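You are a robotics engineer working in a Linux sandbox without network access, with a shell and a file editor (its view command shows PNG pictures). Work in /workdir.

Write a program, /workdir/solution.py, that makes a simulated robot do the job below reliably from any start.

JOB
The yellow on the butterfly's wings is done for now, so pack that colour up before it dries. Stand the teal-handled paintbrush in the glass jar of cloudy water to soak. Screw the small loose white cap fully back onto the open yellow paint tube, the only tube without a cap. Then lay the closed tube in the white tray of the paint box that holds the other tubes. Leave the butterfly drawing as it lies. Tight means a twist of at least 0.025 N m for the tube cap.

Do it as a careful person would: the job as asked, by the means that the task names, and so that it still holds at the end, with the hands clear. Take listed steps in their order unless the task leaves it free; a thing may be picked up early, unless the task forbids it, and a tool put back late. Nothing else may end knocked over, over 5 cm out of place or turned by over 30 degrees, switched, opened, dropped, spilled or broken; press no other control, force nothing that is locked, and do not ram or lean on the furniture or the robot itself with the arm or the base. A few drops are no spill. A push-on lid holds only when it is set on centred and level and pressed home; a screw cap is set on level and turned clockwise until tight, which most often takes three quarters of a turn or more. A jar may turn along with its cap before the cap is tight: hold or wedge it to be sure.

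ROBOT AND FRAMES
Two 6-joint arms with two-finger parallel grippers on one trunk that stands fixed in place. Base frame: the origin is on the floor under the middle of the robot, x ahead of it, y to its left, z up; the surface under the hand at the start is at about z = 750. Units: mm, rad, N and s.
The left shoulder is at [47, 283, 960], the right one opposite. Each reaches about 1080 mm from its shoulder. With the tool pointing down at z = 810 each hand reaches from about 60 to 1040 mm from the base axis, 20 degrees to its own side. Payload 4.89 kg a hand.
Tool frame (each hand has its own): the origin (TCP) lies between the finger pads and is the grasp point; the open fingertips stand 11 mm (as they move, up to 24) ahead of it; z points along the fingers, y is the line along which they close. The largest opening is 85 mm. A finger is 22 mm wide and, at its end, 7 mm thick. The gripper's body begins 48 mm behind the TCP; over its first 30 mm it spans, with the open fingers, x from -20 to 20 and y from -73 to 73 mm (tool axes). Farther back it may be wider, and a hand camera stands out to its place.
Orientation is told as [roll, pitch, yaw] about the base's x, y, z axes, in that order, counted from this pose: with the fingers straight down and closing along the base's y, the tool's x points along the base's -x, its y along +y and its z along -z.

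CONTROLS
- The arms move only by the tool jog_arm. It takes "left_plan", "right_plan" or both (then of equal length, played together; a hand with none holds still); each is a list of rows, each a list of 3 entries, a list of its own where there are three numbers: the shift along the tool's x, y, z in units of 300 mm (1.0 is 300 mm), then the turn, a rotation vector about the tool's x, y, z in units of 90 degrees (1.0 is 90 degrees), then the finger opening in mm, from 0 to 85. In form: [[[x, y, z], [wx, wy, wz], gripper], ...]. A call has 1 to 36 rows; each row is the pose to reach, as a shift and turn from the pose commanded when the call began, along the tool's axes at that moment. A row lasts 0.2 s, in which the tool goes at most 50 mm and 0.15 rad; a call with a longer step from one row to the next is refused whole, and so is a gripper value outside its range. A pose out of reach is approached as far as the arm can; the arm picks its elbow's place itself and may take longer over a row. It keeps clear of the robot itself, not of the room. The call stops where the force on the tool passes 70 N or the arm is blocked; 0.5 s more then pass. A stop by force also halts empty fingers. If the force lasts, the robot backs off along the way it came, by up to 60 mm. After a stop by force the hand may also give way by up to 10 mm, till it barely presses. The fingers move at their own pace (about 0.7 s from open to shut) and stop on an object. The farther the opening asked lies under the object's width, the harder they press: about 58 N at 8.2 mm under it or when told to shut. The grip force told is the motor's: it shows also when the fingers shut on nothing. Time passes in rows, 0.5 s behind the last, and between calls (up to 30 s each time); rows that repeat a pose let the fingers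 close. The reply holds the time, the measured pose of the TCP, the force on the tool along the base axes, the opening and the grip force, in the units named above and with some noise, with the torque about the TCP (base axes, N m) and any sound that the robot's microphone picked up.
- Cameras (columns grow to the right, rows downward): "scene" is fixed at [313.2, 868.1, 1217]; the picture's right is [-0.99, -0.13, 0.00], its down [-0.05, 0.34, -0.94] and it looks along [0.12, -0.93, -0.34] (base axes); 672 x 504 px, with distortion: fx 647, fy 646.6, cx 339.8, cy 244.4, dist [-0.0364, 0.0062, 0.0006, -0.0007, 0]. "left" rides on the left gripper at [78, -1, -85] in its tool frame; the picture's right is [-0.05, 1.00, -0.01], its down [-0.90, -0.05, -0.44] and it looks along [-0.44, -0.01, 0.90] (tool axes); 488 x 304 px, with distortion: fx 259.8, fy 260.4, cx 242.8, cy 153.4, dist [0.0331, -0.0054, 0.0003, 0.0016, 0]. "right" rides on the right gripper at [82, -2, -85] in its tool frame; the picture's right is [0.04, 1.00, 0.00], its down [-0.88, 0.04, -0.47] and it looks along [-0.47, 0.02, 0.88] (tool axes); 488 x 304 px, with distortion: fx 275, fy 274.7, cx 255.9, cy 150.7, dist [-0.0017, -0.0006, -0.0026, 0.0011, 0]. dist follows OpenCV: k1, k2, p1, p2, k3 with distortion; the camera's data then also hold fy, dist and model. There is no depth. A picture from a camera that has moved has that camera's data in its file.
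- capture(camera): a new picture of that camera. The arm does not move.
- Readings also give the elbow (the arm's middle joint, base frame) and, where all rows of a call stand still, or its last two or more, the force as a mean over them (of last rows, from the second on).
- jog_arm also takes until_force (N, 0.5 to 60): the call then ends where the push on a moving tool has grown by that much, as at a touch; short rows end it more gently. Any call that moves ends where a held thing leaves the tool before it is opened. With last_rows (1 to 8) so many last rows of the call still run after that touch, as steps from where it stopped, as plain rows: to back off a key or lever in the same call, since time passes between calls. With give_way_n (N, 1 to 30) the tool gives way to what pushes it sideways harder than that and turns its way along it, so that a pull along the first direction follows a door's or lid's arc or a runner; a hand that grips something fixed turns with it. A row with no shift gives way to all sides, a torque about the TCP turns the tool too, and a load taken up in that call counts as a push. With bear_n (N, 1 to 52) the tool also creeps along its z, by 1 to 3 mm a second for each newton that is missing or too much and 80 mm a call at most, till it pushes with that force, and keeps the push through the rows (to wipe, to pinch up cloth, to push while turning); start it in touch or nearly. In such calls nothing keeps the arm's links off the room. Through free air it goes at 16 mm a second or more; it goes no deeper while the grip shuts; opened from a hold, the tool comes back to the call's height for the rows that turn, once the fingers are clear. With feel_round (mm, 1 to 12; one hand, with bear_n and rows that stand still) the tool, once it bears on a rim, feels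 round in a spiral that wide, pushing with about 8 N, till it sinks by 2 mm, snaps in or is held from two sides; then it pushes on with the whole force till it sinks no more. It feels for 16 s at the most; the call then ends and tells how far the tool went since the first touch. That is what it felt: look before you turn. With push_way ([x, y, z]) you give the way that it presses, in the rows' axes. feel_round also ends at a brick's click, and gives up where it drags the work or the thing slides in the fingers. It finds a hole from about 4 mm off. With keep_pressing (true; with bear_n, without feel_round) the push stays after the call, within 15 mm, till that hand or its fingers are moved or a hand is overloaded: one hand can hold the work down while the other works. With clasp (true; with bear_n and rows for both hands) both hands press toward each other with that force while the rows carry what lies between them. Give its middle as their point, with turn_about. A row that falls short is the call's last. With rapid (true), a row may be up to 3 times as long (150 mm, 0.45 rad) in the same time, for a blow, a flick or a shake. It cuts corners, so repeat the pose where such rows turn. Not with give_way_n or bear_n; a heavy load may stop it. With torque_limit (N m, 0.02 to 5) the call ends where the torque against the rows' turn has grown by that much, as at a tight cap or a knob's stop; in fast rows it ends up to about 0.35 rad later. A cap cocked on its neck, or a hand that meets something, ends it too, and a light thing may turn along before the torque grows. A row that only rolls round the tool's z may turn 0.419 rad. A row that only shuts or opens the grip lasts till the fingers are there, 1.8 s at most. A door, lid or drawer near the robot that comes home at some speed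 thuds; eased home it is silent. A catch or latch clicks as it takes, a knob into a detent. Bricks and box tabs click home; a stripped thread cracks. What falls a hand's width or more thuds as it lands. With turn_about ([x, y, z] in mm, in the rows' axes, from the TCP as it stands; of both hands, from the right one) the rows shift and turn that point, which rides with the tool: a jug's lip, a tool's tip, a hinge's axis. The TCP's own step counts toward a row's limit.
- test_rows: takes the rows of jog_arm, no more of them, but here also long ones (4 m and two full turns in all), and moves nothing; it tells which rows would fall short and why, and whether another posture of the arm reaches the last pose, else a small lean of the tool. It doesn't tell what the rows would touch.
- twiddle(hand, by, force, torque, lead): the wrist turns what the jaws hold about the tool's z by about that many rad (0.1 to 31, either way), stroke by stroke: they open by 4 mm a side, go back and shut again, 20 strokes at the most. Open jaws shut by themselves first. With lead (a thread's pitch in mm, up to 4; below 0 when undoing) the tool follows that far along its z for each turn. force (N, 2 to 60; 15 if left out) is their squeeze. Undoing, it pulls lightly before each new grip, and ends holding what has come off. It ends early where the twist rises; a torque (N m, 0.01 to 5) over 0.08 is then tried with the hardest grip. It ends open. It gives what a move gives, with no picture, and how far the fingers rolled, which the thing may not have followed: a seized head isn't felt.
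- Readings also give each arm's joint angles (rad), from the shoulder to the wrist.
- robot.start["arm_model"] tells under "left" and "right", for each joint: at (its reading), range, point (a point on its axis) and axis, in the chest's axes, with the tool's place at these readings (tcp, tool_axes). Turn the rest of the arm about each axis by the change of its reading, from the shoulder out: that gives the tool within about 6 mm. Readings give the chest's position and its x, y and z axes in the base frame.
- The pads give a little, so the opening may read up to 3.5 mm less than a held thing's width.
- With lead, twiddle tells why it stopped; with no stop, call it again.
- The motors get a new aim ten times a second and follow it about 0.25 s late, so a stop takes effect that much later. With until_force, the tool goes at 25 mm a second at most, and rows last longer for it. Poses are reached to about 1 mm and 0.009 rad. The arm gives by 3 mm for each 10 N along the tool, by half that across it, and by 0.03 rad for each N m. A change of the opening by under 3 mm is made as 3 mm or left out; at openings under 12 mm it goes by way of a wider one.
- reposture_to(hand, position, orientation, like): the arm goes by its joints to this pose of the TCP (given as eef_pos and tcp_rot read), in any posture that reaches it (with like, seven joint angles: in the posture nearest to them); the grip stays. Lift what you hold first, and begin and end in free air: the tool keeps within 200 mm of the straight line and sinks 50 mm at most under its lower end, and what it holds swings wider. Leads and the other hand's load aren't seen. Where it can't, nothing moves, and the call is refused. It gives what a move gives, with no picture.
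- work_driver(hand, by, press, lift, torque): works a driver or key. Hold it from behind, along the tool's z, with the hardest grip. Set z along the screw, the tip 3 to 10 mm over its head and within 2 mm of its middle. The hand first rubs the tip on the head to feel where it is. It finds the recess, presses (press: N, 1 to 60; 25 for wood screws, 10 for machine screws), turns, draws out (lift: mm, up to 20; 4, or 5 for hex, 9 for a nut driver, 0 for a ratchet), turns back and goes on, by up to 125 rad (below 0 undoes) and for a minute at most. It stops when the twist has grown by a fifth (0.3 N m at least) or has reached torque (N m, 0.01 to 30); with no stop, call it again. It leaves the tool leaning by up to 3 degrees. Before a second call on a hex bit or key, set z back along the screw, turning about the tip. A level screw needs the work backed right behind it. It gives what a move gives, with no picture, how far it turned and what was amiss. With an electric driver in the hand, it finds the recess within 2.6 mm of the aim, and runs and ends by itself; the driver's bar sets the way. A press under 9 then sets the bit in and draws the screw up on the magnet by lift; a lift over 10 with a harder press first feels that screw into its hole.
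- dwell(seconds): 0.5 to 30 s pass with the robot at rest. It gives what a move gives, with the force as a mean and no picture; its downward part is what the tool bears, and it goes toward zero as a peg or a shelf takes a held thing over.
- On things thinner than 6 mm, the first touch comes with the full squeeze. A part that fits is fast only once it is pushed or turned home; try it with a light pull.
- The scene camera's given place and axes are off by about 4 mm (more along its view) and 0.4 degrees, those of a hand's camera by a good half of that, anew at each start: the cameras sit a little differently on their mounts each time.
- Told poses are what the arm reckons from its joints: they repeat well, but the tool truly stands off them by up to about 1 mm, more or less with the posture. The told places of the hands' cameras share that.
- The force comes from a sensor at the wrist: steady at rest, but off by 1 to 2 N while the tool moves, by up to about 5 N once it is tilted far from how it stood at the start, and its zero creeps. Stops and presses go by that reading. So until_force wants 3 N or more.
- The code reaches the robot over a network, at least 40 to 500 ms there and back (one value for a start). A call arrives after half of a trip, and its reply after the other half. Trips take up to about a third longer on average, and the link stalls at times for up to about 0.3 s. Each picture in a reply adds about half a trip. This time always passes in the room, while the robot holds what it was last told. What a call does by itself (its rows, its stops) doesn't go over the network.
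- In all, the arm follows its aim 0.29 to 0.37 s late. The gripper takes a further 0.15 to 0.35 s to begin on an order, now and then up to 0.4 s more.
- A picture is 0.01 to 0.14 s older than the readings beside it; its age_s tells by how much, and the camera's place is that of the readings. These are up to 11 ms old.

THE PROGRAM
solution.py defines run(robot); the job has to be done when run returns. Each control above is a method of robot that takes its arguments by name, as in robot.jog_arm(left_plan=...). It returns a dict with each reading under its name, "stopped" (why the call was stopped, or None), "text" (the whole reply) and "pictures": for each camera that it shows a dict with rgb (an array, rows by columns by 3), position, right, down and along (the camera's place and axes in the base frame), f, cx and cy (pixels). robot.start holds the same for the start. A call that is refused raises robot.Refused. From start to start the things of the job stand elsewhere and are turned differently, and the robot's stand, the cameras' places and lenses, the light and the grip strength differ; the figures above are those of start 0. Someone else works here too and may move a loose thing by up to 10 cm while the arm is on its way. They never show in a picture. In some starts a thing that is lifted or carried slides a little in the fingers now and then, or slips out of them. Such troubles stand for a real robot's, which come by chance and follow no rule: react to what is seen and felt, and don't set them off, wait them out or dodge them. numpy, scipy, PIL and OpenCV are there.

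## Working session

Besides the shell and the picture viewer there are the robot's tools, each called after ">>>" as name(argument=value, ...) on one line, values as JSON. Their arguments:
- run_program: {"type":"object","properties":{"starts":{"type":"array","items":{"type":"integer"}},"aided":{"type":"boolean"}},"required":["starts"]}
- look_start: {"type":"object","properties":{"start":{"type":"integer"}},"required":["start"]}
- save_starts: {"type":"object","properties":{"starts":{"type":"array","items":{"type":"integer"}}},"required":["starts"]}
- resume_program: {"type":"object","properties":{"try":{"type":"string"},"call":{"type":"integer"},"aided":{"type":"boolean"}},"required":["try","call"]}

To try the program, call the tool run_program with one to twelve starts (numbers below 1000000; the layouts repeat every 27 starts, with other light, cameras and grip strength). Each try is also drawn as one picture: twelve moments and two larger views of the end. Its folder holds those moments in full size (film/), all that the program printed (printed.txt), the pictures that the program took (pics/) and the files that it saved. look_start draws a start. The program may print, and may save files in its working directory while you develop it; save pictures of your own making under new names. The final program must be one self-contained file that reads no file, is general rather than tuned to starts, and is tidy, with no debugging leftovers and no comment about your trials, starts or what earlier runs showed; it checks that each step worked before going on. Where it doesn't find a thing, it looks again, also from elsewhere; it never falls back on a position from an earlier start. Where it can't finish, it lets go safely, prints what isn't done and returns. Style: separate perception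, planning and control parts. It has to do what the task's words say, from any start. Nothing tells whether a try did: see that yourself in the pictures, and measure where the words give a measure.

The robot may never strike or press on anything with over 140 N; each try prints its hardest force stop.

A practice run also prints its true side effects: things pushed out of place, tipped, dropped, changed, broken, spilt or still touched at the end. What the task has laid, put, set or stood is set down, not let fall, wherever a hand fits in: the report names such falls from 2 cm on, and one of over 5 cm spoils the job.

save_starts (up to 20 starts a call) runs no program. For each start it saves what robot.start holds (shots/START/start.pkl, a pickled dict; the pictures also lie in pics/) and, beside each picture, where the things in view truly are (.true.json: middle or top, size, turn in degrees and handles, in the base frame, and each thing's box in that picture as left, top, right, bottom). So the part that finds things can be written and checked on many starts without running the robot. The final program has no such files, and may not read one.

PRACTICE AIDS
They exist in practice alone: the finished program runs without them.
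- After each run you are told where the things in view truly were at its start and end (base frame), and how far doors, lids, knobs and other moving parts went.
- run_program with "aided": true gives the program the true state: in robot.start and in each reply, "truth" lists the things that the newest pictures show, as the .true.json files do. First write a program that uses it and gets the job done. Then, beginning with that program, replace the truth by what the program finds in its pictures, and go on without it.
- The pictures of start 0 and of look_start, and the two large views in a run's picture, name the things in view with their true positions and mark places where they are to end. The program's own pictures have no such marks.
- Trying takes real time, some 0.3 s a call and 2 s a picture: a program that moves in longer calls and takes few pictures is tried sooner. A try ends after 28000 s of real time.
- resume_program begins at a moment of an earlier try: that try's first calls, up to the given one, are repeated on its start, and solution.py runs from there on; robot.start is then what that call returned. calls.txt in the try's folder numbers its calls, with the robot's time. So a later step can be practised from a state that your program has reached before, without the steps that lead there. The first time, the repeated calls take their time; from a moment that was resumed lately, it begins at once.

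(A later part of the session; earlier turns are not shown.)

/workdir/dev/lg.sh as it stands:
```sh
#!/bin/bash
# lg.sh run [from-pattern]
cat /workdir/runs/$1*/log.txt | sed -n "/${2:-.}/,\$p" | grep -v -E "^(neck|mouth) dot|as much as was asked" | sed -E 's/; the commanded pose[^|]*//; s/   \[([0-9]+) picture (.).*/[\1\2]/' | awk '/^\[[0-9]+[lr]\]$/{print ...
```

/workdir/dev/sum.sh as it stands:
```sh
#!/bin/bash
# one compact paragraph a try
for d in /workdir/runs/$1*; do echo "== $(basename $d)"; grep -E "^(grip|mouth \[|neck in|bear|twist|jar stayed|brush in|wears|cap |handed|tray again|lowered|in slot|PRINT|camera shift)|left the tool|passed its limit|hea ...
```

>>> run_program(starts=[1,3,8,9,10,11,12,13])

```text
start 1: the program ran to its end; ended at 500 s after 285 calls; force stops 0; side effects: none; picture: runs/021_start1/film.png
truly, at the start (base frame, mm): teal paintbrush middle [487.0, 275.0, 745.0], turned 6.0 degrees; water jar middle [378.0, 449.0, 788.0], turned 40.0 degrees; lemon yellow paint tube middle [464.0, 20.0, 746.0], turned -86.0 degrees; moulded tube tray middle [896.0, -243.0, 749.0], turned -85.0 degrees; butterfly drawing middle [798.0, -20.0, 742.0], its own corners [[641.0, 73.0, 743.0], [658.0, -136.0, 743.0], [954.0, -112.0, 743.0], [937.0, 97.0, 743.0]], 100% lying open; tube cap middle [492.0, -73.0, 748.0], turned -48.0 degrees; eraser middle [656.0, 251.0, 747.0], turned -71.0 degrees; colour test sheet middle [648.0, 368.0, 742.0], its own corners [[531.0, 420.0, 743.0], [560.0, 275.0, 743.0], [766.0, 316.0, 743.0], [737.0, 461.0, 743.0]], 100% lying open; paint-stained palette middle [706.0, -268.0, 750.0], turned -119.0 degrees
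truly, at the end (base frame, mm): teal paintbrush middle [371.0, 471.0, 830.0], turned 13.0 degrees; water jar middle [378.0, 449.0, 788.0], turned 40.0 degrees; lemon yellow paint tube middle [933.0, -168.0, 751.0], turned 94.0 degrees; moulded tube tray middle [896.0, -243.0, 749.0], turned -85.0 degrees; butterfly drawing middle [798.0, -20.0, 742.0], its own corners [[641.0, 73.0, 743.0], [658.0, -136.0, 743.0], [954.0, -112.0, 743.0], [937.0, 97.0, 743.0]], 100% lying open; colour test sheet middle [648.0, 368.0, 742.0], its own corners [[531.0, 420.0, 743.0], [560.0, 275.0, 743.0], [766.0, 316.0, 743.0], [737.0, 461.0, 743.0]], 100% lying open; eraser middle [656.0, 251.0, 747.0], turned -71.0 degrees; ruler middle [595.0, 595.0, 743.0], turned -2.0 degrees; mixing dish middle [713.0, -439.0, 752.0], turned -36.0 degrees; paint-stained palette middle [706.0, -268.0, 750.0], turned -119.0 degrees; sketching pencil middle [699.0, 182.0, 745.0], turned -90.0 degrees
Setback: the fingers missed the cap.

start 3: the program ran to its end; ended at 740 s after 436 calls; force stops 0; side effects: none; picture: runs/021_start3/film.png
truly, at the start (base frame, mm): teal paintbrush middle [519.0, 318.0, 759.0], turned -172.0 degrees; water jar middle [411.0, 272.0, 801.0], turned -175.0 degrees; lemon yellow paint tube middle [481.0, 64.0, 760.0], turned -85.0 degrees; moulded tube tray middle [909.0, -207.0, 763.0], turned -86.0 degrees; butterfly drawing middle [814.0, 18.0, 756.0], its own corners [[659.0, 113.0, 757.0], [673.0, -97.0, 757.0], [969.0, -77.0, 757.0], [955.0, 133.0, 757.0]], 100% lying open; eraser middle [667.0, 275.0, 761.0], turned -72.0 degrees; colour test sheet middle [670.0, 408.0, 756.0], its own corners [[554.0, 462.0, 757.0], [580.0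, 316.0, 757.0], [787.0, 354.0, 757.0], [760.0, 499.0, 757.0]], 100% lying open; sketching pencil middle [718.0, 221.0, 759.0], turned -91.0 degrees; tube cap middle [498.0, -47.0, 762.0], turned -47.0 degrees; paint-stained palette middle [707.0, -231.0, 764.0], turned -79.0 degrees; ruler middle [630.0, 617.0, 757.0], turned 6.0 degrees
truly, at the end (base frame, mm): teal paintbrush middle [407.0, 294.0, 843.0], turned -163.0 degrees; water jar middle [411.0, 272.0, 801.0], turned -175.0 degrees; lemon yellow paint tube middle [481.0, 66.0, 760.0], turned 97.0 degrees; moulded tube tray middle [909.0, -207.0, 763.0], turned -86.0 degrees; butterfly drawing middle [814.0, 18.0, 756.0], its own corners [[659.0, 113.0, 757.0], [673.0, -97.0, 757.0], [969.0, -77.0, 757.0], [955.0, 133.0, 757.0]], 100% lying open; colour test sheet middle [670.0, 408.0, 756.0], its own corners [[554.0, 462.0, 757.0], [580.0, 316.0, 757.0], [787.0, 354.0, 757.0], [760.0, 499.0, 757.0]], 100% lying open; eraser middle [667.0, 275.0, 761.0], turned -72.0 degrees; mixing dish middle [726.0, -419.0, 766.0], turned -84.0 degrees; paint-stained palette middle [707.0, -231.0, 764.0], turned -79.0 degrees; ruler middle [630.0, 617.0, 757.0], turned 6.0 degrees; tube cap middle [445.0, 61.0, 764.0], turned -20.0 degrees; cotton rag middle [718.0, -555.0, 761.0], its own corners [[632.0, -519.0, 756.0], [641.0, -622.0, 776.0], [781.0, -554.0, 770.0], [792.0, -481.0, 757.0]], 53% lying open; sketching pencil middle [718.0, 221.0, 759.0], turned -91.0 degrees
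Setback: the right hand has no clear way.
Setback: the right hand has no clear way.
Setback: the right hand has no clear way.
Setback: the right hand has no clear way.
Setback: the right hand has no clear way.
Setback: the right hand has no clear way.
Setback: the right hand has no clear way.
Not done: the tube is closed, but not in its tray.

start 8: the program ran to its end; ended at 412 s after 217 calls; force stops 0; side effects: none; picture: runs/021_start8/film.png
truly, at the start (base frame, mm): teal paintbrush middle [489.0, 245.0, 757.0], turned 2.0 degrees; water jar middle [359.0, 227.0, 800.0], turned 98.0 degrees; lemon yellow paint tube middle [446.0, -6.0, 759.0], turned -90.0 degrees; moulded tube tray middle [856.0, -304.0, 761.0], turned -90.0 degrees; butterfly drawing middle [776.0, -73.0, 754.0], its own corners [[627.0, 32.0, 755.0], [628.0, -178.0, 755.0], [925.0, -178.0, 755.0], [924.0, 32.0, 755.0]], 100% lying open; paint-stained palette middle [653.0, -318.0, 762.0], turned -114.0 degrees; tube cap middle [779.0, -301.0, 763.0], turned 90.0 degrees; tube cap middle [780.0, -284.0, 763.0], turned 90.0 degrees; tube cap middle [779.0, -267.0, 763.0], turned 90.0 degrees; tube cap middle [780.0, -318.0, 763.0], turned 90.0 degrees; tube cap middle [779.0, -335.0, 763.0], turned 90.0 degrees; tube cap middle [779.0, -249.0, 763.0], turned 90.0 degrees; tube cap middle [779.0, -352.0, 763.0], turned 90.0 degrees; tube cap middle [780.0, -232.0, 763.0], turned 90.0 degrees; tube cap middle [780.0, -369.0, 763.0], turned 90.0 degrees; orange paint tube middle [815.0, -301.0, 763.0], turned 90.0 degrees
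truly, at the end (base frame, mm): teal paintbrush middle [350.0, 248.0, 842.0], turned 24.0 degrees; water jar middle [359.0, 227.0, 800.0], turned 98.0 degrees; lemon yellow paint tube middle [899.0, -231.0, 763.0], turned 93.0 degrees; moulded tube tray middle [856.0, -304.0, 761.0], turned -90.0 degrees; butterfly drawing middle [776.0, -73.0, 754.0], its own corners [[627.0, 32.0, 755.0], [628.0, -178.0, 755.0], [925.0, -178.0, 755.0], [924.0, 32.0, 755.0]], 100% lying open; paint-stained palette middle [653.0, -318.0, 762.0], turned -114.0 degrees; colour test sheet middle [658.0, 325.0, 754.0], its own corners [[545.0, 387.0, 755.0], [562.0, 240.0, 755.0], [771.0, 264.0, 755.0], [753.0, 411.0, 755.0]], 100% lying open; eraser middle [632.0, 210.0, 759.0], turned -113.0 degrees; mixing dish middle [666.0, -515.0, 764.0], turned -114.0 degrees; ruler middle [653.0, 552.0, 755.0], turned 3.0 degrees; cotton rag middle [642.0, -638.0, 759.0], its own corners [[559.0, -597.0, 755.0], [561.0, -701.0, 774.0], [706.0, -642.0, 768.0], [721.0, -569.0, 755.0]], 53% lying open; tube cap middle [780.0, -369.0, 763.0], turned 90.0 degrees; tube cap middle [779.0, -352.0, 763.0], turned 90.0 degrees; tube cap middle [779.0, -335.0, 763.0], turned 90.0 degrees

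start 9: the program ran to its end; ended at 904 s after 500 calls; force stops 0; side effects: none; picture: runs/021_start9/film.png
truly, at the start (base frame, mm): teal paintbrush middle [526.0, 241.0, 744.0], turned -178.0 degrees; water jar middle [406.0, 258.0, 787.0], turned -24.0 degrees; lemon yellow paint tube middle [464.0, -6.0, 745.0], turned -90.0 degrees; moulded tube tray middle [858.0, -325.0, 748.0], turned -93.0 degrees; butterfly drawing middle [789.0, -91.0, 741.0], its own corners [[646.0, 21.0, 742.0], [636.0, -189.0, 742.0], [933.0, -202.0, 742.0], [942.0, 8.0, 742.0]], 100% lying open; paint-stained palette middle [656.0, -323.0, 749.0], turned -147.0 degrees; tube cap middle [779.0, -370.0, 750.0], turned 87.0 degrees; tube cap middle [780.0, -352.0, 750.0], turned 87.0 degrees; tube cap middle [779.0, -387.0, 750.0], turned 87.0 degrees; tube cap middle [782.0, -335.0, 750.0], turned 87.0 degrees; tube cap middle [782.0, -318.0, 750.0], turned 87.0 degrees; tube cap middle [783.0, -301.0, 750.0], turned 87.0 degrees; empty zinc white paint tube middle [816.0, -388.0, 750.0], turned 87.0 degrees; tube cap middle [783.0, -284.0, 750.0], turned 87.0 degrees; ivory black paint tube middle [816.0, -371.0, 750.0], turned 87.0 degrees; mauve paint tube middle [817.0, -354.0, 750.0], turned 87.0 degrees
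truly, at the end (base frame, mm): teal paintbrush middle [400.0, 280.0, 828.0], turned 142.0 degrees; water jar middle [406.0, 258.0, 787.0], turned -24.0 degrees; lemon yellow paint tube middle [906.0, -255.0, 750.0], turned 88.0 degrees; moulded tube tray middle [858.0, -325.0, 748.0], turned -93.0 degrees; butterfly drawing middle [789.0, -91.0, 741.0], its own corners [[646.0, 21.0, 742.0], [636.0, -189.0, 742.0], [933.0, -202.0, 742.0], [942.0, 8.0, 742.0]], 100% lying open; paint-stained palette middle [656.0, -323.0, 749.0], turned -147.0 degrees; colour test sheet middle [690.0, 313.0, 741.0], its own corners [[580.0, 379.0, 742.0], [590.0, 232.0, 742.0], [800.0, 246.0, 742.0], [790.0, 394.0, 742.0]], 100% lying open; eraser middle [592.0, 166.0, 746.0], turned -29.0 degrees; ruler middle [689.0, 472.0, 742.0], turned 3.0 degrees; mixing dish middle [729.0, -505.0, 751.0], turned -47.0 degrees; cotton rag middle [629.0, -649.0, 746.0], its own corners [[548.0, -604.0, 741.0], [545.0, -708.0, 761.0], [692.0, -656.0, 755.0], [711.0, -584.0, 742.0]], 53% lying open; tube cap middle [779.0, -387.0, 750.0], turned 87.0 degrees; tube cap middle [780.0, -352.0, 750.0], turned 87.0 degrees
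Setback: the tube is not in the fingers.

start 10: the program ran to its end; ended at 563 s after 287 calls; force stops 0; side effects: none; picture: runs/021_start10/film.png
truly, at the start (base frame, mm): teal paintbrush middle [495.0, 285.0, 756.0], turned 4.0 degrees; water jar middle [382.0, 350.0, 799.0], turned 48.0 degrees; lemon yellow paint tube middle [463.0, 31.0, 757.0], turned -89.0 degrees; moulded tube tray middle [883.0, -249.0, 760.0], turned -88.0 degrees; butterfly drawing middle [794.0, -22.0, 753.0], its own corners [[641.0, 77.0, 754.0], [650.0, -133.0, 754.0], [947.0, -120.0, 754.0], [938.0, 89.0, 754.0]], 100% lying open; colour test sheet middle [660.0, 372.0, 753.0], its own corners [[545.0, 429.0, 754.0], [568.0, 282.0, 754.0], [776.0, 315.0, 754.0], [753.0, 461.0, 754.0]], 100% lying open; eraser middle [582.0, 243.0, 758.0], turned -49.0 degrees; ruler middle [624.0, 558.0, 754.0], turned 19.0 degrees; tube cap middle [467.0, -62.0, 759.0], turned -122.0 degrees; sketching pencil middle [703.0, 184.0, 756.0], turned -92.0 degrees; stone paperweight middle [773.0, 546.0, 766.0], turned -48.0 degrees; paint-stained palette middle [686.0, -272.0, 761.0], turned -45.0 degrees; stone paperweight middle [873.0, 425.0, 766.0], turned -36.0 degrees; tube cap middle [805.0, -181.0, 762.0], turned 92.0 degrees
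truly, at the end (base frame, mm): teal paintbrush middle [378.0, 371.0, 841.0], turned 21.0 degrees; water jar middle [382.0, 349.0, 799.0], turned 48.0 degrees; lemon yellow paint tube middle [923.0, -175.0, 762.0], turned 93.0 degrees; moulded tube tray middle [883.0, -249.0, 760.0], turned -88.0 degrees; butterfly drawing middle [794.0, -22.0, 753.0], its own corners [[641.0, 77.0, 754.0], [650.0, -133.0, 754.0], [947.0, -120.0, 754.0], [938.0, 89.0, 754.0]], 100% lying open; eraser middle [582.0, 243.0, 758.0], turned -49.0 degrees; colour test sheet middle [660.0, 372.0, 753.0], its own corners [[545.0, 429.0, 754.0], [568.0, 282.0, 754.0], [776.0, 315.0, 754.0], [753.0, 461.0, 754.0]], 100% lying open; ruler middle [624.0, 558.0, 754.0], turned 19.0 degrees; paint-stained palette middle [686.0, -272.0, 761.0], turned -45.0 degrees; mixing dish middle [752.0, -463.0, 763.0], turned -95.0 degrees; cotton rag middle [682.0, -592.0, 758.0], its own corners [[598.0, -554.0, 753.0], [604.0, -657.0, 773.0], [746.0, -593.0, 767.0], [759.0, -520.0, 754.0]], 53% lying open; sketching pencil middle [703.0, 184.0, 756.0], turned -92.0 degrees
Setback: the tube is not in the fingers.

start 11: the program ran to its end; ended at 686 s after 392 calls; force stops 0; side effects: none; picture: runs/021_start11/film.png
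truly, at the start (base frame, mm): teal paintbrush middle [512.0, 305.0, 747.0], turned 6.0 degrees; water jar middle [377.0, 304.0, 790.0], turned 21.0 degrees; lemon yellow paint tube middle [476.0, 51.0, 748.0], turned -87.0 degrees; moulded tube tray middle [901.0, -226.0, 751.0], turned -87.0 degrees; butterfly drawing middle [809.0, 1.0, 744.0], its own corners [[655.0, 98.0, 745.0], [666.0, -112.0, 745.0], [963.0, -96.0, 745.0], [952.0, 114.0, 745.0]], 100% lying open; eraser middle [571.0, 246.0, 749.0], turned -19.0 degrees; tube cap middle [505.0, -41.0, 750.0], turned -139.0 degrees; colour test sheet middle [671.0, 393.0, 744.0], its own corners [[555.0, 448.0, 745.0], [580.0, 302.0, 745.0], [787.0, 337.0, 745.0], [762.0, 483.0, 745.0]], 100% lying open; sketching pencil middle [716.0, 206.0, 747.0], turned -91.0 degrees; paint-stained palette middle [713.0, -243.0, 752.0], turned -145.0 degrees
truly, at the end (base frame, mm): teal paintbrush middle [369.0, 325.0, 832.0], turned 92.0 degrees; water jar middle [377.0, 304.0, 790.0], turned 21.0 degrees; lemon yellow paint tube middle [943.0, -152.0, 755.0], turned -87.0 degrees; moulded tube tray middle [901.0, -226.0, 751.0], turned -87.0 degrees; butterfly drawing middle [809.0, 1.0, 744.0], its own corners [[655.0, 98.0, 745.0], [666.0, -112.0, 745.0], [963.0, -96.0, 745.0], [952.0, 114.0, 745.0]], 100% lying open; eraser middle [571.0, 246.0, 749.0], turned -19.0 degrees; colour test sheet middle [671.0, 393.0, 744.0], its own corners [[555.0, 448.0, 745.0], [580.0, 302.0, 745.0], [787.0, 337.0, 745.0], [762.0, 483.0, 745.0]], 100% lying open; mixing dish middle [692.0, -410.0, 754.0], turned -44.0 degrees; paint-stained palette middle [713.0, -243.0, 752.0], turned -145.0 degrees; cotton rag middle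 [704.0, -570.0, 749.0], its own corners [[620.0, -534.0, 744.0], [627.0, -637.0, 764.0], [768.0, -571.0, 758.0], [780.0, -497.0, 745.0]], 53% lying open; sketching pencil middle [716.0, 206.0, 747.0], turned -91.0 degrees
Setback: the tube does not show in its slot.
Setback: the tube is nowhere to be seen.
Setback: the tube is nowhere to be seen.
Setback: the tube is nowhere to be seen.
Setback: the tube is nowhere to be seen.
Setback: the tube is nowhere to be seen.
Setback: the tube is nowhere to be seen.
Not done: the tube is closed, but not in its tray.

start 12: the program ran to its end; ended at 654 s after 327 calls; force stops 0; side effects: none; picture: runs/021_start12/film.png
truly, at the start (base frame, mm): teal paintbrush middle [542.0, 237.0, 763.0], turned 0.0 degrees; water jar middle [400.0, 233.0, 806.0], turned 31.0 degrees; lemon yellow paint tube middle [491.0, -14.0, 765.0], turned -91.0 degrees; moulded tube tray middle [891.0, -325.0, 767.0], turned -92.0 degrees; butterfly drawing middle [818.0, -91.0, 760.0], its own corners [[673.0, 19.0, 761.0], [667.0, -191.0, 761.0], [964.0, -200.0, 761.0], [970.0, 10.0, 761.0]], 100% lying open; paint-stained palette middle [695.0, -322.0, 768.0], turned -89.0 degrees; tube cap middle [506.0, -117.0, 766.0], turned -89.0 degrees; tube cap middle [818.0, -250.0, 769.0], turned 88.0 degrees; tube cap middle [816.0, -267.0, 769.0], turned 88.0 degrees; tube cap middle [815.0, -284.0, 769.0], turned 88.0 degrees; tube cap middle [815.0, -302.0, 769.0], turned 88.0 degrees; tube cap middle [814.0, -319.0, 769.0], turned 88.0 degrees; tube cap middle [815.0, -336.0, 769.0], turned 88.0 degrees; crimson lake paint tube middle [854.0, -251.0, 769.0], turned 88.0 degrees; scarlet lake paint tube middle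 [852.0, -268.0, 769.0], turned 88.0 degrees; burnt sienna paint tube middle [851.0, -286.0, 769.0], turned 88.0 degrees
truly, at the end (base frame, mm): teal paintbrush middle [393.0, 254.0, 848.0], turned 21.0 degrees; water jar middle [400.0, 232.0, 806.0], turned 31.0 degrees; lemon yellow paint tube middle [936.0, -254.0, 769.0], turned 89.0 degrees; moulded tube tray middle [891.0, -324.0, 767.0], turned -92.0 degrees; butterfly drawing middle [818.0, -91.0, 760.0], its own corners [[673.0, 19.0, 761.0], [667.0, -191.0, 761.0], [964.0, -200.0, 761.0], [970.0, 10.0, 761.0]], 100% lying open; paint-stained palette middle [695.0, -322.0, 768.0], turned -89.0 degrees; colour test sheet middle [713.0, 311.0, 760.0], its own corners [[603.0, 376.0, 761.0], [615.0, 229.0, 761.0], [824.0, 246.0, 761.0], [812.0, 393.0, 761.0]], 100% lying open; mixing dish middle [741.0, -506.0, 770.0], turned -47.0 degrees; ruler middle [735.0, 503.0, 761.0], turned 19.0 degrees; eraser middle [703.0, 182.0, 765.0], turned -63.0 degrees
Setback: the tube does not show in its slot.
Setback: the tray shows no empty slot.
Setback: the tray shows no empty slot.
Setback: the tray shows no empty slot.
Setback: the tray shows no empty slot.
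Setback: the tray shows no empty slot.
Setback: the tray shows no empty slot.
Not done: the tube is closed, but not in its tray.

start 13: the program ran to its end; ended at 513 s after 303 calls; force stops 0; side effects: none; picture: runs/021_start13/film.png
truly, at the start (base frame, mm): teal paintbrush middle [542.0, 155.0, 758.0], turned -5.0 degrees; water jar middle [551.0, 387.0, 801.0], turned 64.0 degrees; lemon yellow paint tube middle [471.0, -89.0, 759.0], turned -96.0 degrees; moulded tube tray middle [843.0, -433.0, 762.0], turned -97.0 degrees; butterfly drawing middle [790.0, -194.0, 755.0], its own corners [[654.0, -73.0, 756.0], [631.0, -281.0, 756.0], [926.0, -315.0, 756.0], [949.0, -106.0, 756.0]], 100% lying open; tube cap middle [463.0, -196.0, 761.0], turned -93.0 degrees; eraser middle [593.0, 98.0, 760.0], turned -48.0 degrees; paint-stained palette middle [644.0, -422.0, 763.0], turned -80.0 degrees; colour test sheet middle [719.0, 216.0, 755.0], its own corners [[614.0, 289.0, 756.0], [614.0, 142.0, 756.0], [824.0, 142.0, 756.0], [824.0, 290.0, 756.0]], 100% lying open; sketching pencil middle [732.0, 24.0, 758.0], turned -101.0 degrees; tube cap middle [776.0, -352.0, 764.0], turned 83.0 degrees; tube cap middle [773.0, -369.0, 764.0], turned 83.0 degrees; tube cap middle [771.0, -386.0, 764.0], turned 83.0 degrees; tube cap middle [770.0, -403.0, 764.0], turned 83.0 degrees; tube cap middle [767.0, -420.0, 764.0], turned 84.0 degrees; tube cap middle [766.0, -437.0, 764.0], turned 83.0 degrees
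truly, at the end (base frame, mm): teal paintbrush middle [554.0, 410.0, 842.0], turned -3.0 degrees; water jar middle [551.0, 388.0, 801.0], turned 64.0 degrees; lemon yellow paint tube middle [897.0, -366.0, 766.0], turned 84.0 degrees; moulded tube tray middle [843.0, -433.0, 762.0], turned -97.0 degrees; butterfly drawing middle [790.0, -194.0, 755.0], its own corners [[654.0, -73.0, 756.0], [631.0, -281.0, 756.0], [926.0, -315.0, 756.0], [949.0, -106.0, 756.0]], 100% lying open; paint-stained palette middle [644.0, -422.0, 763.0], turned -80.0 degrees; mixing dish middle [615.0, -621.0, 765.0], turned -100.0 degrees; tube cap middle [767.0, -420.0, 764.0], turned 84.0 degrees; tube cap middle [770.0, -403.0, 764.0], turned 83.0 degrees; tube cap middle [771.0, -386.0, 764.0], turned 83.0 degrees; tube cap middle [766.0, -437.0, 764.0], turned 83.0 degrees; tube cap middle [763.0, -454.0, 764.0], turned 83.0 degrees; eraser middle [593.0, 98.0, 760.0], turned -48.0 degrees; tube cap middle [773.0, -369.0, 764.0], turned 83.0 degrees; tube cap middle [761.0, -471.0, 764.0], turned 83.0 degrees; colour test sheet middle [719.0, 216.0, 755.0], its own corners [[614.0, 289.0, 756.0], [614.0, 142.0, 756.0], [824.0, 142.0, 756.0], [824.0, 290.0, 756.0]], 100% lying open
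```

```bash
cd /workdir; dev/sum.sh 021 | sed -E 's/jar stayed [0-9.]+;brush in jar [0-9.]+;//; s/c\[[^]]*\];//g; s/ <\[[^>]*>//g' | cut -c1-1000
```

```text
== 021_start1
brush 6.8/92.4;wears cap 0.60;tube 16.0/4.9;PRINT Setback: the fingers missed the cap.;wears cap 0.24;cap upright;tube 16.0/5.2;cap 10.4/57.9;m[0.94, -0.0, -0.91];n[-21.16, -0.65, 16.65];b3.5;b3.8;b4.0;T0.031@3.78;T0.119@3.83;tube 15.6/7.0;tray 4.9d s=0.87> [1.27, -1.64, 0.0];lowered False [0.29, 0.13, -0.24] 15.60 5.00 [-0.4, 0.3, 0.2];in slot 0.99;
== 021_start10
brush 6.5/30.6;wears cap 0.35;cap upright;tube 16.0/4.2;cap 9.9/57.3;m[0.27, -0.04, -0.34];n[-19.74, -0.61, 16.03];b0.2;b3.0;b3.2;T0.061@4.38;tube 17.5/0.1;PRINT Setback: the tube is not in the fingers.;tube 15.2/12.4;tray 2.1d s=0.86> [1.11, 1.02, 0.0];lowered False [-0.4, -0.32, 0.14] 15.20 11.60 [-0.3, 0.9, -0.1];in slot 0.91;
== 021_start11
brush 6.7/58.8;wears cap 0.05;cap upright;[71 t=123.8] row 1 (right hand): LEFT| w 85.10 15.90 f 0.00 11.60;tube 15.9/11.6;cap 10.4/35.9;m[0.14, 0.01, 0.52];n[-18.75, 0.1, 16.75];b2.8;b3.3;b3.5;T-0.034@3.70;T0.046@3.75;T0.030@3.80;T0.043@3.85;T0.019@3.90;T0.013@3.95;T0.025@4.00;T0.049@4.05;T0.028@5.83;T0.097@5.88;tube 15.5/4.3;tray 2.5d s=0.78> [-0.66, 1.61, 0.0];lowered False [0.23, 0.02, 0.25] 15.50 4.00 [-0.8, 0.4, -0.1];in slot 0.00;PRINT Setback: the tube does not show in its slot.;PRINT Setback: the tube is nowhere to be seen.;PRINT Setback: the tube is nowhere to be seen.;PRINT Setback: the tube is nowhere to be seen.;PRINT Setback: the tube is nowhere to be seen.;PRINT Setback: the tube is nowhere to be seen.;PRINT Setback: the tube is nowhere to be seen.;PRINT Not done: the tube is closed, but not in its tray.;
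== 021_start12
brush 6.7/32.8;wears cap 0.11;cap upright;tube 15.9/3.2;cap 10.4/18.9;m[-0.26, 0.02, 0.14];n[-19.88, 0.43, 17.2];b3.0;b3.4;b3.9;T0.030@3.56;T0.096@3.61;tube 15.9/3.3;tray -0.8d s=0.87> [0.14, 0.46, 0.0];lowered False [-0.33, 0.33, 0.28] 15.90 3.10 [-0.2, 0.4, 0.1];in slot 0.54;PRINT Setback: the tube does not show in its slot.;PRINT Setback: the tray shows no empty slot.;PRINT Setback: the tray shows no empty slot.;PRINT Setback: the tray shows no empty slot.;PRINT Setback: the tray shows no empty slot.;PRINT Setback: the tray shows no empty slot.;PRINT Setback: the tray shows no empty slot.;PRINT Not done: the tube is closed, but not in its tray.;
== 021_start13
brush 6.9/39.6;wears cap 0.22;cap upright;tube 15.8/3.6;cap 10.6/24.2;m[0.02, -0.08, -0.3];n[-18.92, -0.25, 17.18];b-3.4;b-2.5;b-1.6;b0.6;b1.3;b1.7;T-0.015@3.76;T0.052@3.81;T0.076@3.86;tube 15.8/4.0;tray 350.2d s=0.83> [-0.1, 0.6, 0.0];lowered False [-0.11, -0.05, 0.57] 15.80 4.00 [-0.1, 0.0, 1.0];in slot 0.96;
== 021_start3
brush 6.8/89.8;wears cap 0.17;cap upright;tube 15.6/5.2;cap 10.4/51.6;m[0.31, -0.11, -0.17];n[-19.09, 0.39, 17.31];b-2.8;b-2.3;b-2.1;T0.052@3.64;T0.114@3.69;tube 15.6/6.4;PRINT Setback: the right hand has no clear way.;tube 15.6/6.3;PRINT Setback: the right hand has no clear way.;tube 15.1/10.0;PRINT Setback: the right hand has no clear way.;tube 15.6/5.3;PRINT Setback: the right hand has no clear way.;tube 15.6/5.5;PRINT Setback: the right hand has no clear way.;tube 15.6/5.3;PRINT Setback: the right hand has no clear way.;tube 15.6/5.5;PRINT Setback: the right hand has no clear way.;PRINT Not done: the tube is closed, but not in its tray.;
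== 021_start8
brush 6.8/62.3;wears cap 0.34;cap upright;tube 16.0/4.6;cap 10.0/39.1;m[0.36, 0.02, -0.41];n[-19.72, 0.75, 16.76];b2.0;b2.0;b2.2;T0.063@3.62;tube 16.0/5.2;tray 0.3d s=0.86> [0.92, -0.54, 0.0];lowered False [-0.23, 0.12, -0.02] 16.00 5.30 [0.4, 0.0, 0.0];in slot 0.81;
== 021_start9
brush 6.6/35.1;wears cap 0.14;cap upright;[71 t=128.6] row 1 (right hand): LEFT| w 85.00 16.40 f 0.10 1.80;tube 16.4/3.8;cap 10.5/20.3;m[0.3, 0.03, 0.04];n[-17.83, 0.53, 18.85];b0.7;b0.7;b0.8;b0.9;b1.4;b1.9;b2.0;PRINT Setback: the tube is not in the fingers.;wears cap 0.00;cap upright;tube 16.0/3.2;cap 10.1/22.9;m[-1.21, -0.03, 0.7];n[-19.57, 0.79, 16.78];b4.0;b4.4;b4.5;T0.006@3.37;T0.031@3.42;T0.052@3.47;T0.049@3.52;T0.066@3.57;tube 16.0/4.0;tray 356.8d s=0.84> [-0.55, 1.45, 0.0];lowered False [-0.3, 0.01, 0.78] 16.00 3.00 [-0.5, -0.1, -0.7];in slot 0.99;
```

```bash
cd /workdir && dev/lg.sh 021_start11 "^firm" | head -48 | cut -c1-170; cat dev/zoom.py | head -30
```

```text
firm [0.0, 0.0, 5.1] [-0.2, -0.1, 4.9] RF [0.8, 0.3, 0.5] T 21 14.40 14.40 10.40 35.50
regrip [0.0, 0.0, 4.6] [0.1, -0.1, 4.7] RF [0.7, 0.5, 0.6] T 22 14.40 14.30 10.00 34.10
   [165 t=314.2] stopped in row 19 (left hand): the torque grew by the amount asked| w 10.00 14.40 f 33.70 13.80
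twist -0.034 at 3.70 [0.0, 0.0, 5.3] [0.4, 0.1, 5.7] RF [2.4, 2.3, -1.2] T -18 14.40 13.80 10.00 34.10
twist 0.046 at 3.75 [0.0, 0.0, 5.3] [0.2, -0.3, 5.8] RF [1.9, 1.2, -1.3] T 62 14.40 13.70 10.00 34.30
twist 0.030 at 3.80 [0.0, 0.0, 5.3] [0.1, 0.2, 5.6] RF [0.9, 2.7, -1.6] T 53 14.40 12.50 10.00 33.80
twist 0.043 at 3.85 [0.0, 0.0, 5.3] [-0.2, -0.0, 5.4] RF [0.7, 1.6, -0.9] T 57 14.10 11.90 10.00 33.10
twist 0.019 at 3.90 [0.0, 0.0, 5.3] [-0.3, 0.2, 5.3] RF [0.3, 2.8, -1.5] T 35 13.70 11.70 10.00 34.10
twist 0.013 at 3.95 [0.0, 0.0, 5.3] [-0.2, -0.1, 5.4] RF [0.6, 1.4, -1.0] T 26 13.70 10.60 10.00 34.00
twist 0.025 at 4.00 [0.0, 0.0, 5.3] [-0.2, -0.1, 5.4] RF [0.1, 2.0, -0.8] T 44 13.30 9.80 10.00 33.80
twist 0.049 at 4.05 [0.0, 0.0, 5.3] [-0.2, -0.3, 5.3] RF [0.0, 1.6, -0.7] T 62 13.30 9.00 10.00 34.50
   [198 t=360.9] stopped in row 27 (left hand): the torque grew by the amount asked| w 10.00 13.30 f 33.80 9.30
twist 0.028 at 5.83 [0.0, 0.0, 5.6] [-0.1, 0.0, 5.0] RF [0.3, 0.6, -0.6] T 44 13.30 9.10 10.00 33.40
twist 0.097 at 5.88 [0.0, 0.0, 5.6] [-0.1, -0.0, 5.1] RF [0.6, 1.1, -0.9] T 111 13.30 9.20 10.00 33.90
[209r]put down [461.1, 51.2, 26.67] [-0.9, 0.7, -0.5]
[216r]survey tray <[901.8, -222.3, 744.1] 2.7d s=0.36>
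[218r]close tray <[902.2, -220.9, 744.1] 2.4d s=0.39>
[219r]slot <[940.7, -151.3, 744.1] 2.4d s=0.00>
[221r]survey tube <[479.2, 50.4, 744.1] 186.2d s=0.75>
[223r]close tube <[478.3, 51.0, 744.1] 186.8d s=0.78>
[225r]again tube <[478.1, 50.9, 744.1] 186.6d s=0.84>
touch True 744.12 744.13
  squeeze 16.50 16.30 0.10
  squeeze 16.10 16.30 0.40
  squeeze 15.70 15.90 1.70
  squeeze 15.30 16.30 1.20
  squeeze 15.00 15.90 2.90
  squeeze 14.60 15.50 5.00
grip tube 14.80 15.50 4.30 [-1.0, 0.1, -0.1]
[248r]tray again <[901.5, -219.3, 744.1] 2.5d s=0.78> [-0.66, 1.61, 0.0]
lowered False [0.23, 0.02, 0.25] 15.50 4.00 [-0.8, 0.4, -0.1]
[254r][258r]in slot 0.00
PRINT Setback: the tube does not show in its slot.
[264r]survey tray <[901.7, -222.3, 744.1] 2.5d s=0.35>
[266r]close tray <[901.7, -220.8, 744.1] 2.2d s=0.38>
[267r]slot <[940.4, -151.3, 744.1] 2.2d s=0.01>
[269r]survey tube None
[271r]survey tube None
[273r]survey tube None
[275r]survey tube None
[277r]survey tube None
[279r]survey tube None
PRINT Setback: the tube is nowhere to be seen.
[285r]survey tray <[901.9, -222.0, 744.1] 2.8d s=0.35>
[287r]close tray <[902.0, -220.5, 744.1] 2.2d s=0.38>
[288r]slot <[940.7, -151.0, 744.1] 2.2d s=0.01>
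[290r]survey tube None
[292r]survey tube None
import sys; sys.path.insert(0,'/workdir/dev')
from lib import *
# zoom.py cols scale run:n[:x0,y0,x1,y1] ...
cols, sc = int(sys.argv[1]), float(sys.argv[2]); ims=[]
box=None
for a in sys.argv[3:]:
    p=a.split(':')
    if len(p)>2: box=[int(v) for v in p[2].split(',')] if p[2] else None
    for n in p[1].split(','):
        im=(kept(p[0],int(n)).rgb if n.isdigit() else np.array(Image.open(glob.glob(f'/workdir/runs/{p[0]}*/{n}')[0]).convert('RGB'))).astype(np.uint8)
        if box: im=im[box[1]:box[3],box[0]:box[2]]
        im=cv2.resize(im,None,fx=sc,fy=sc,interpolation=cv2.INTER_CUBIC)
        cv2.putText(im,f'{p[0]}:{n}',(2,12),0,0.45,(255,0,255),1); ims.append(im)
tile(ims,cols)
```

```bash
cd /workdir && python3 dev/zoom.py 2 1.3 021_start11:209,225,254,258
```

```text
(no output)
```

View /tmp/a.png

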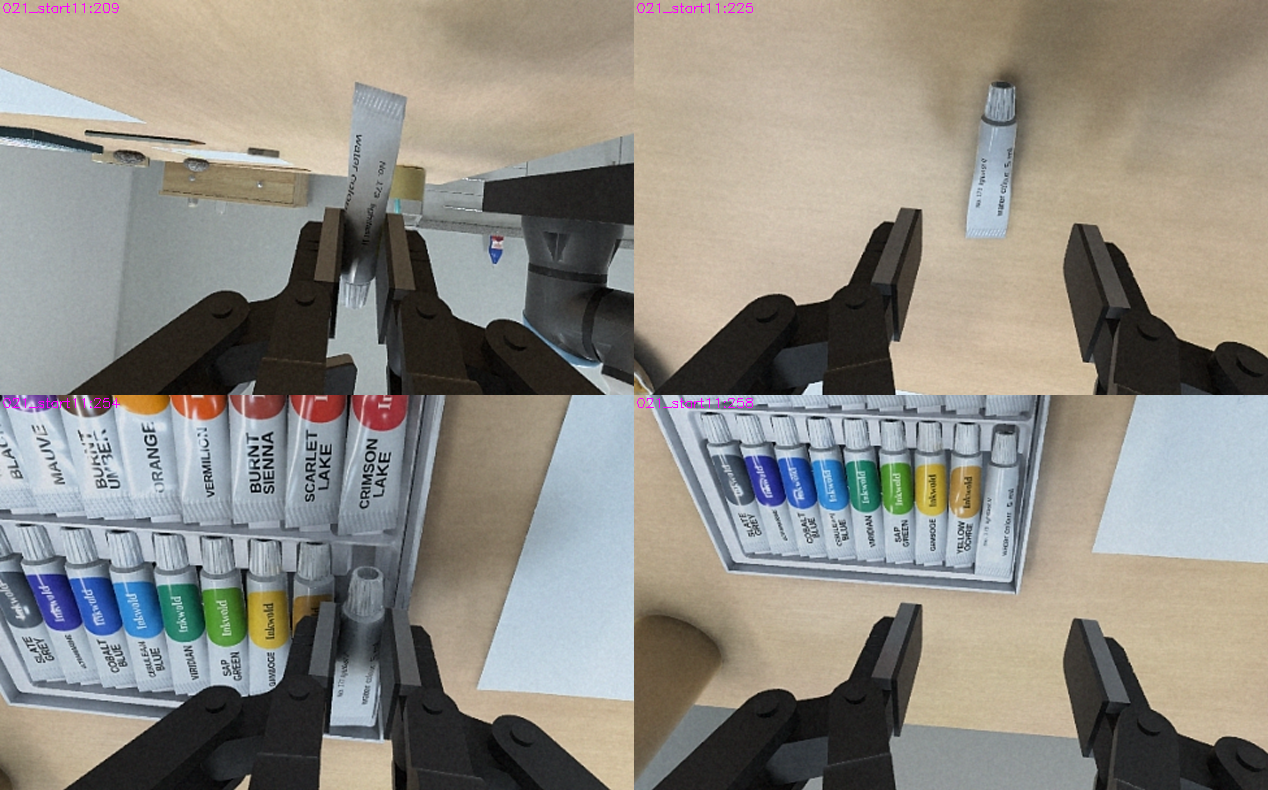

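```bash
cd /workdir && dev/lg.sh 021_start9 "^cap upright" | grep -v -E "^(again|survey|close|camera|neck \[|\[)" | sed -n '1,60p' | cut -c1-150; echo ======; dev/lg.sh 021_start10 "^slot" | head -26 | cut -c1-150
```

```text
cap upright <[470.9, -99.6, 741.4] 0.0d s=0.00>
touch True 741.43 741.35
  squeeze 16.50 16.80 1.10
  squeeze 16.10 16.80 0.20
  squeeze 15.70 16.40 1.50
  squeeze 15.30 16.40 2.90
  squeeze 15.10 16.40 2.60
   [71 t=128.6] stopped in row 1 (right hand): the held thing left the tool| w 85.00 16.40 f 0.10 1.80
  squeeze 15.10 16.40 1.80
  squeeze 15.10 16.40 3.00
  squeeze 15.10 16.40 2.80
  squeeze 15.10 16.40 3.80
  squeeze 15.10 14.80 31.20
  squeeze 15.50 16.40 1.70
  squeeze 15.10 16.40 2.80
  squeeze 15.10 16.40 3.30
  squeeze 15.10 16.40 3.40
  squeeze 15.10 16.40 3.40
  squeeze 15.10 16.40 3.80
grip tube 15.10 16.40 3.80 [-0.2, 0.6, -0.3]
touch True 741.43 741.43
grip cap 6.00 10.50 20.30 [-0.2, -0.1, -0.4]
mouth [0.3, 0.03, 0.04] [-0.19, 0.06, -0.03] [-0.02, -0.02, 0.01, -0.02, 0.01, 0.04]
neck off [0.77, 1.95, 1.29]
neck in hand [-17.83, 0.53, 18.85]
bear [0.0, 0.0, 1.2] [0.2, 0.4, 0.7] RF [0.2, 0.1, 2.2] T 22 16.00 3.00 10.10 18.50
bear [0.0, 0.0, 1.3] [-0.3, -0.4, 0.7] RF [0.3, 0.1, 1.8] T 8 16.00 2.40 10.10 19.80
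turn [0.0, 0.0, 1.4] [-0.5, -0.7, 0.7] RF [-0.2, -0.1, 1.7] T 13 16.00 2.80 10.10 19.80
bear [0.0, 0.0, 1.4] [-0.5, -0.8, 0.8] RF [0.2, 0.1, 1.5] T 21 16.00 2.90 10.10 19.10
pull [0.0, 0.0, 0.8] [-0.2, 0.0, 0.5] RF [0.2, -0.0, 0.4] T 13 16.00 2.90 10.10 19.20
pull [0.0, 0.0, 0.2] [-0.2, 0.0, 0.5] RF [-0.1, 0.2, 0.4] T 13 16.00 2.80 10.10 19.80
pull [0.0, 0.0, -0.4] [-0.1, -0.4, -0.5] RF [-0.1, 0.3, 0.2] T 8 16.00 2.70 10.10 19.40
pull [0.0, 0.0, -1.0] [-0.1, -0.4, -0.5] RF [0.1, 0.3, 0.3] T 17 16.00 2.80 10.10 19.40
pull [0.0, 0.0, -1.6] [-0.0, 0.0, -1.6] RF [0.1, 0.3, 0.2] T 13 16.00 2.40 10.10 19.40
bear [0.6, 0.0, 2.0] [0.4, 0.3, 0.9] RF [-0.1, 0.1, 1.9] T 17 16.00 2.40 10.10 19.20
bear [0.6, 0.0, 2.8] [-0.1, -0.2, 1.4] RF [-0.3, 0.1, 2.3] T -13 16.00 2.60 10.10 18.60
turn [0.6, 0.0, 2.8] [0.0, -0.2, 1.8] RF [0.1, 0.0, 2.5] T 4 15.60 2.40 10.10 19.80
bear [0.6, 0.0, 2.8] [0.0, -0.3, 1.9] RF [0.0, 0.0, 2.5] T 3 15.60 2.90 10.10 19.20
pull [0.6, 0.0, 2.2] [0.0, -0.4, 1.6] RF [0.0, 0.1, 0.8] T 8 15.60 2.30 10.10 19.40
pull [0.6, 0.0, 1.6] [0.0, -0.3, 1.4] RF [0.1, -0.1, 0.0] T 8 15.60 2.60 10.10 19.40
pull [0.6, 0.0, 1.0] [0.5, 0.0, 0.4] RF [-0.1, -0.0, -0.4] T 17 15.60 2.10 10.10 19.30
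pull [0.6, 0.0, 0.4] [0.5, 0.0, 0.4] RF [0.1, -0.0, -0.7] T 13 15.60 2.30 10.10 19.20
pull [0.6, 0.0, -0.2] [0.4, -0.5, -0.5] RF [0.2, 0.2, -0.5] T 13 15.60 2.50 10.10 19.70
bear [0.2, 0.6, 3.2] [0.1, 0.7, 2.0] RF [0.2, -0.4, 2.6] T 31 15.60 2.80 10.10 19.30
put down [469.9, -100.5, 26.47] [0.1, -0.4, 0.2]
broad 0.34
cap upright <[471.9, -100.8, 741.4] 0.0d s=0.00>
touch True 741.43 741.43
  squeeze 16.50 16.40 0.40
  squeeze 16.10 16.40 0.70
  squeeze 15.70 16.40 2.10
  squeeze 15.30 16.00 2.70
  squeeze 14.90 16.00 3.30
  squeeze 14.70 16.00 3.50
  squeeze 14.70 16.00 2.90
  squeeze 14.70 16.00 4.00
  squeeze 14.70 16.00 4.10
  squeeze 14.70 16.00 3.50
  squeeze 14.70 16.00 3.30
  squeeze 14.70 16.00 3.40
======
slot <[920.9, -176.1, 752.9] 2.2d s=0.00>
[193r]survey tube <[458.4, 30.6, 752.9] 178.8d s=0.89>
[195r]close tube <[460.2, 32.3, 752.9] 180.4d s=0.89>
[197r]again tube <[460.3, 32.4, 752.9] 181.0d s=0.90>
touch True 753.83 752.93
  squeeze 16.50 16.30 1.00
  squeeze 16.10 16.30 0.90
  squeeze 15.70 16.30 3.90
  squeeze 15.30 23.60 1.70
  squeeze 22.30 22.80 0.30
  squeeze 21.90 21.70 0.10
  squeeze 21.50 21.70 0.20
  squeeze 21.10 20.90 0.00
  squeeze 20.70 20.50 0.00
  squeeze 20.30 20.50 0.00
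  squeeze 19.90 19.80 0.00
  squeeze 19.50 19.80 0.10
  squeeze 19.10 19.80 0.10
  squeeze 18.70 18.20 0.10
  squeeze 18.30 18.20 0.00
  squeeze 17.90 17.50 0.10
grip tube 17.90 17.50 0.10 [-0.2, 0.1, 0.6]
PRINT Setback: the tube is not in the fingers.
[245r]survey tray <[880.8, -246.5, 753.8] 2.0d s=0.33>
[247r]close tray <[882.1, -245.4, 753.8] 2.0d s=0.39>
[248r]slot <[921.0, -176.0, 753.8] 2.0d s=0.00>
```

```bash
cd /workdir && for d in runs/02[01]_* runs/016_*; do echo "$(basename $d) $(grep -m1 '^grip brush' $d/log.txt | cut -d' ' -f3-5) | cap $(grep -m1 '^grip cap' $d/log.txt | cut -d' ' -f3-5) | firm $(grep -m1 '^firm' $d/log.txt | awk '{print $(NF-3), $(NF-2)}') | soft $(awk '/^grip tube/{exit} /squeeze/{printf "%s>%s/%s ", $2+0,$3+0,$4+0}' $d/log.txt | cut -c1-130)"; done; grep -n -B4 -A3 "not in the fingers" runs/021_start9/log.txt | cut -c1-160 | head -12; awk '$1>=165 && $1<=200' runs/021_start9/trace.txt | awk '{print $1,$2,$3,$(NF-1),$NF}' | tr '\n' ';'
```

```text
020_start2 2.80 6.60 29.50 | cap 6.00 10.50 55.30 | firm 14.40 19.50 | soft 16.5>16.4/0.8 16.1>16.4/0.7 15.7>16/2.5 15.3>16/1.7 14.9>16/3.7 14.7>15.6/6.1 
020_start4 2.80 6.80 86.20 | cap 6.00 10.40 54.90 | firm 14.40 23.50 | soft 16.5>16.6/1.3 16.1>16.6/0.9 15.7>15.8/3 15.3>15.1/10.1 
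020_start5 2.80 6.80 55.60 | cap 6.00 10.40 31.00 | firm 14.80 18.40 | soft 16.5>16.4/0.7 16.1>16.4/0.7 15.7>15.9/2.6 15.3>15.9/3.9 14.9>15.9/5.3 
020_start7 2.80 6.80 76.30 | cap 6.00 10.40 43.60 | firm 14.40 21.90 | soft 16.5>16.4/0.2 16.1>16.4/0.1 15.7>15.9/2.7 15.3>15.9/1.8 14.9>15.2/10.6 
021_start1 2.80 6.80 92.40 | cap 6.00 10.40 57.90 | firm 14.80 26.50 | soft 16.5>16.4/0.4 16.1>16.4/0.9 15.7>16/2.8 15.3>16/4.7 
021_start10 2.80 6.50 30.60 | cap 6.00 9.90 57.30 | firm 15.20 19.80 | soft 16.5>16.3/0.8 16.1>16.3/0.6 15.7>16.3/3.2 15.3>16.3/2 15>16/5 
021_start11 2.80 6.70 58.80 | cap 6.00 10.40 35.90 | firm 14.40 14.40 | soft 16.5>16.3/0.8 16.1>16.3/0.3 15.7>15.9/2.5 15.3>16.3/0.6 15>14.8/14.9 
021_start12 2.80 6.70 32.80 | cap 6.00 10.40 18.90 | firm 15.20 11.90 | soft 16.5>16.3/0.3 16.1>16.6/0.5 15.7>16.3/1.8 15.3>16.3/2.9 15>16.3/3 15>15.9/3.3 14.6>15.9/3.3 14.6>15.9/3.7 14.6>15.9/3.6 14.6>15.9/
021_start13 2.80 6.90 39.60 | cap 6.00 10.60 24.20 | firm 14.90 10.40 | soft 16.5>16.5/0.1 16.1>16.5/0.4 15.7>15.8/1.4 15.3>15.8/2.9 14.9>15.8/3.1 14.5>15.8/3.2 14.5>15.8/3.7 14.5>15.8/4.3 14.5>15.8/3.4 14.5
021_start3 2.80 6.80 89.80 | cap 6.00 10.40 51.60 | firm 14.80 20.00 | soft 16.5>16.4/0.6 16.1>16.4/0.9 15.7>16.1/2.6 15.3>16.4/1.8 15.1>16.1/4 14.8>15.6/5.4 
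021_start8 2.80 6.80 62.30 | cap 6.00 10.00 39.10 | firm 14.80 15.90 | soft 16.5>16.4/0.9 16.1>16.4/0.5 15.7>16/2.2 15.3>16/3.3 14.9>16/4.8 
021_start9 2.80 6.60 35.10 | cap 6.00 10.50 20.30 | firm 15.20 10.40 | soft 16.5>16.8/1.1 16.1>16.8/0.2 15.7>16.4/1.5 15.3>16.4/2.9 15.1>16.4/2.6 15.1>16.4/1.8 15.1>16.4/3 15.1>16.4/2.8 15.1>16.4/3.8 15.1>1
016_start0  | cap  | firm 14.70 23.10 | soft 16.6>16.8/0.1 16.2>16.8/0.4 15.8>16.4/1.9 15.4>16.4/3.8 15>16/5 14.6>16/5.2 14.2>16/5.3 13.8>15.5/8.3 
016_start2  | cap  | firm  | soft 16.6>16.8/0.5 16.2>16.4/1.4 15.8>16.4/0.8 15.4>16/3.3 15>15.6/5.1 14.6>15.6/7.2 
016_start4  | cap  | firm  | soft 
016_start5  | cap  | firm  | soft 16.6>16.8/0 16.2>16.4/1.2 15.8>16.4/0.7 15.4>15.9/3.1 15>15.9/4.1 14.6>15.9/4.9 14.2>15.9/5.8 
016_start6  | cap  | firm 13.70 22.50 | soft 16.6>17.3/0.1 16.2>16.3/1 15.8>16.3/0.5 15.4>16/2.5 15>16/3.5 14.6>15.6/1.2 14.2>15.2/3 13.8>20.3/0.1 13.4>22/0 13>14.1/23.9 
016_start7  | cap  | firm  | soft 
115-pull [0.6, 0.0, 0.4] [0.5, 0.0, 0.4] RF [0.1, -0.0, -0.7] T 13 15.60 2.30 10.10 19.20
116-pull [0.6, 0.0, -0.2] [0.4, -0.5, -0.5] RF [0.2, 0.2, -0.5] T 13 15.60 2.50 10.10 19.70
117-bear [0.2, 0.6, 3.2] [0.1, 0.7, 2.0] RF [0.2, -0.4, 2.6] T 31 15.60 2.80 10.10 19.30
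118-   [223 picture right]
119:PRINT Setback: the tube is not in the fingers.
120-   [230 t=414.7] stopped in row 11 (left hand): the force on the tool changed by as much as was asked; the commanded pose now lies on the row's line, as far
121-put down [469.9, -100.5, 26.47] [0.1, -0.4, 0.2]
122-   [237 picture right]
165 t=300.9 ['left_plan'] w16.0 g2.8;166 t=302.2 ['left_plan'] w16.0 g2.9;167 t=303.4 ['left_plan'] w16.0 g2.4;168 t=304.6 ['left_plan'] w16.0 g3.0;169 t=306.4 ['left_plan'] w16.0 g3.0;170 t=309.1 ['left_plan'] w16.0 g2.4;171 t=310.5 ['left_plan'] w16.0 g2.9;172 t=312.3 ['left_plan'] w16.0 g2.6;173 t=313.8 ['left_plan'] w16.0 g3.1;174 t=315.6 ['left_plan'] w16.0 g3.0;175 t=317.0 ['left_plan'] w16.0 g2.8;176 t=318.8 ['left_plan'] w16.0 g2.2;177 t=320.2 ['left_plan'] w16.0 g2.5;178 t=322.0 ['left_plan'] w16.0 g2.8;179 t=323.4 ['left_plan'] w16.0 g3.0;180 t=325.3 ['left_plan'] w16.0 g3.4;181 t=326.7 ['left_plan'] w16.0 g2.4;183 t=328.4 ['left_plan'] w16.0 g3.0;184 t=331.0 ['left_plan'] w16.0 g3.1;185 t=332.4 ['left_plan'] w16.0 g2.9;186 t=334.2 ['left_plan'] w16.0 g2.8;187 t=335.6 ['left_plan'] w16.0 g2.6;188 t=337.0 ['left_plan'] w16.0 g2.4;189 t=339.6 ['left_plan'] w15.6 g2.4;190 t=341.1 ['left_plan'] w15.6 g2.9;191 t=342.9 ['left_plan'] w15.6 g2.3;192 t=344.3 ['left_plan'] w15.6 g2.4;193 t=346.1 ['left_plan'] w15.6 g2.6;194 t=347.5 ['left_plan'] w15.6 g2.1;195 t=349.3 ['left_plan'] w15.6 g2.1;196 t=350.8 ['left_plan'] w15.6 g2.5;197 t=352.6 ['left_plan'] w15.6 g2.3;198 t=354.0 ['left_plan'] w15.6 g2.5;199 t=355.8 ['left_plan'] w15.6 g2.5;200 t=357.2 ['left_plan'] w15.6 g2.2;
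```

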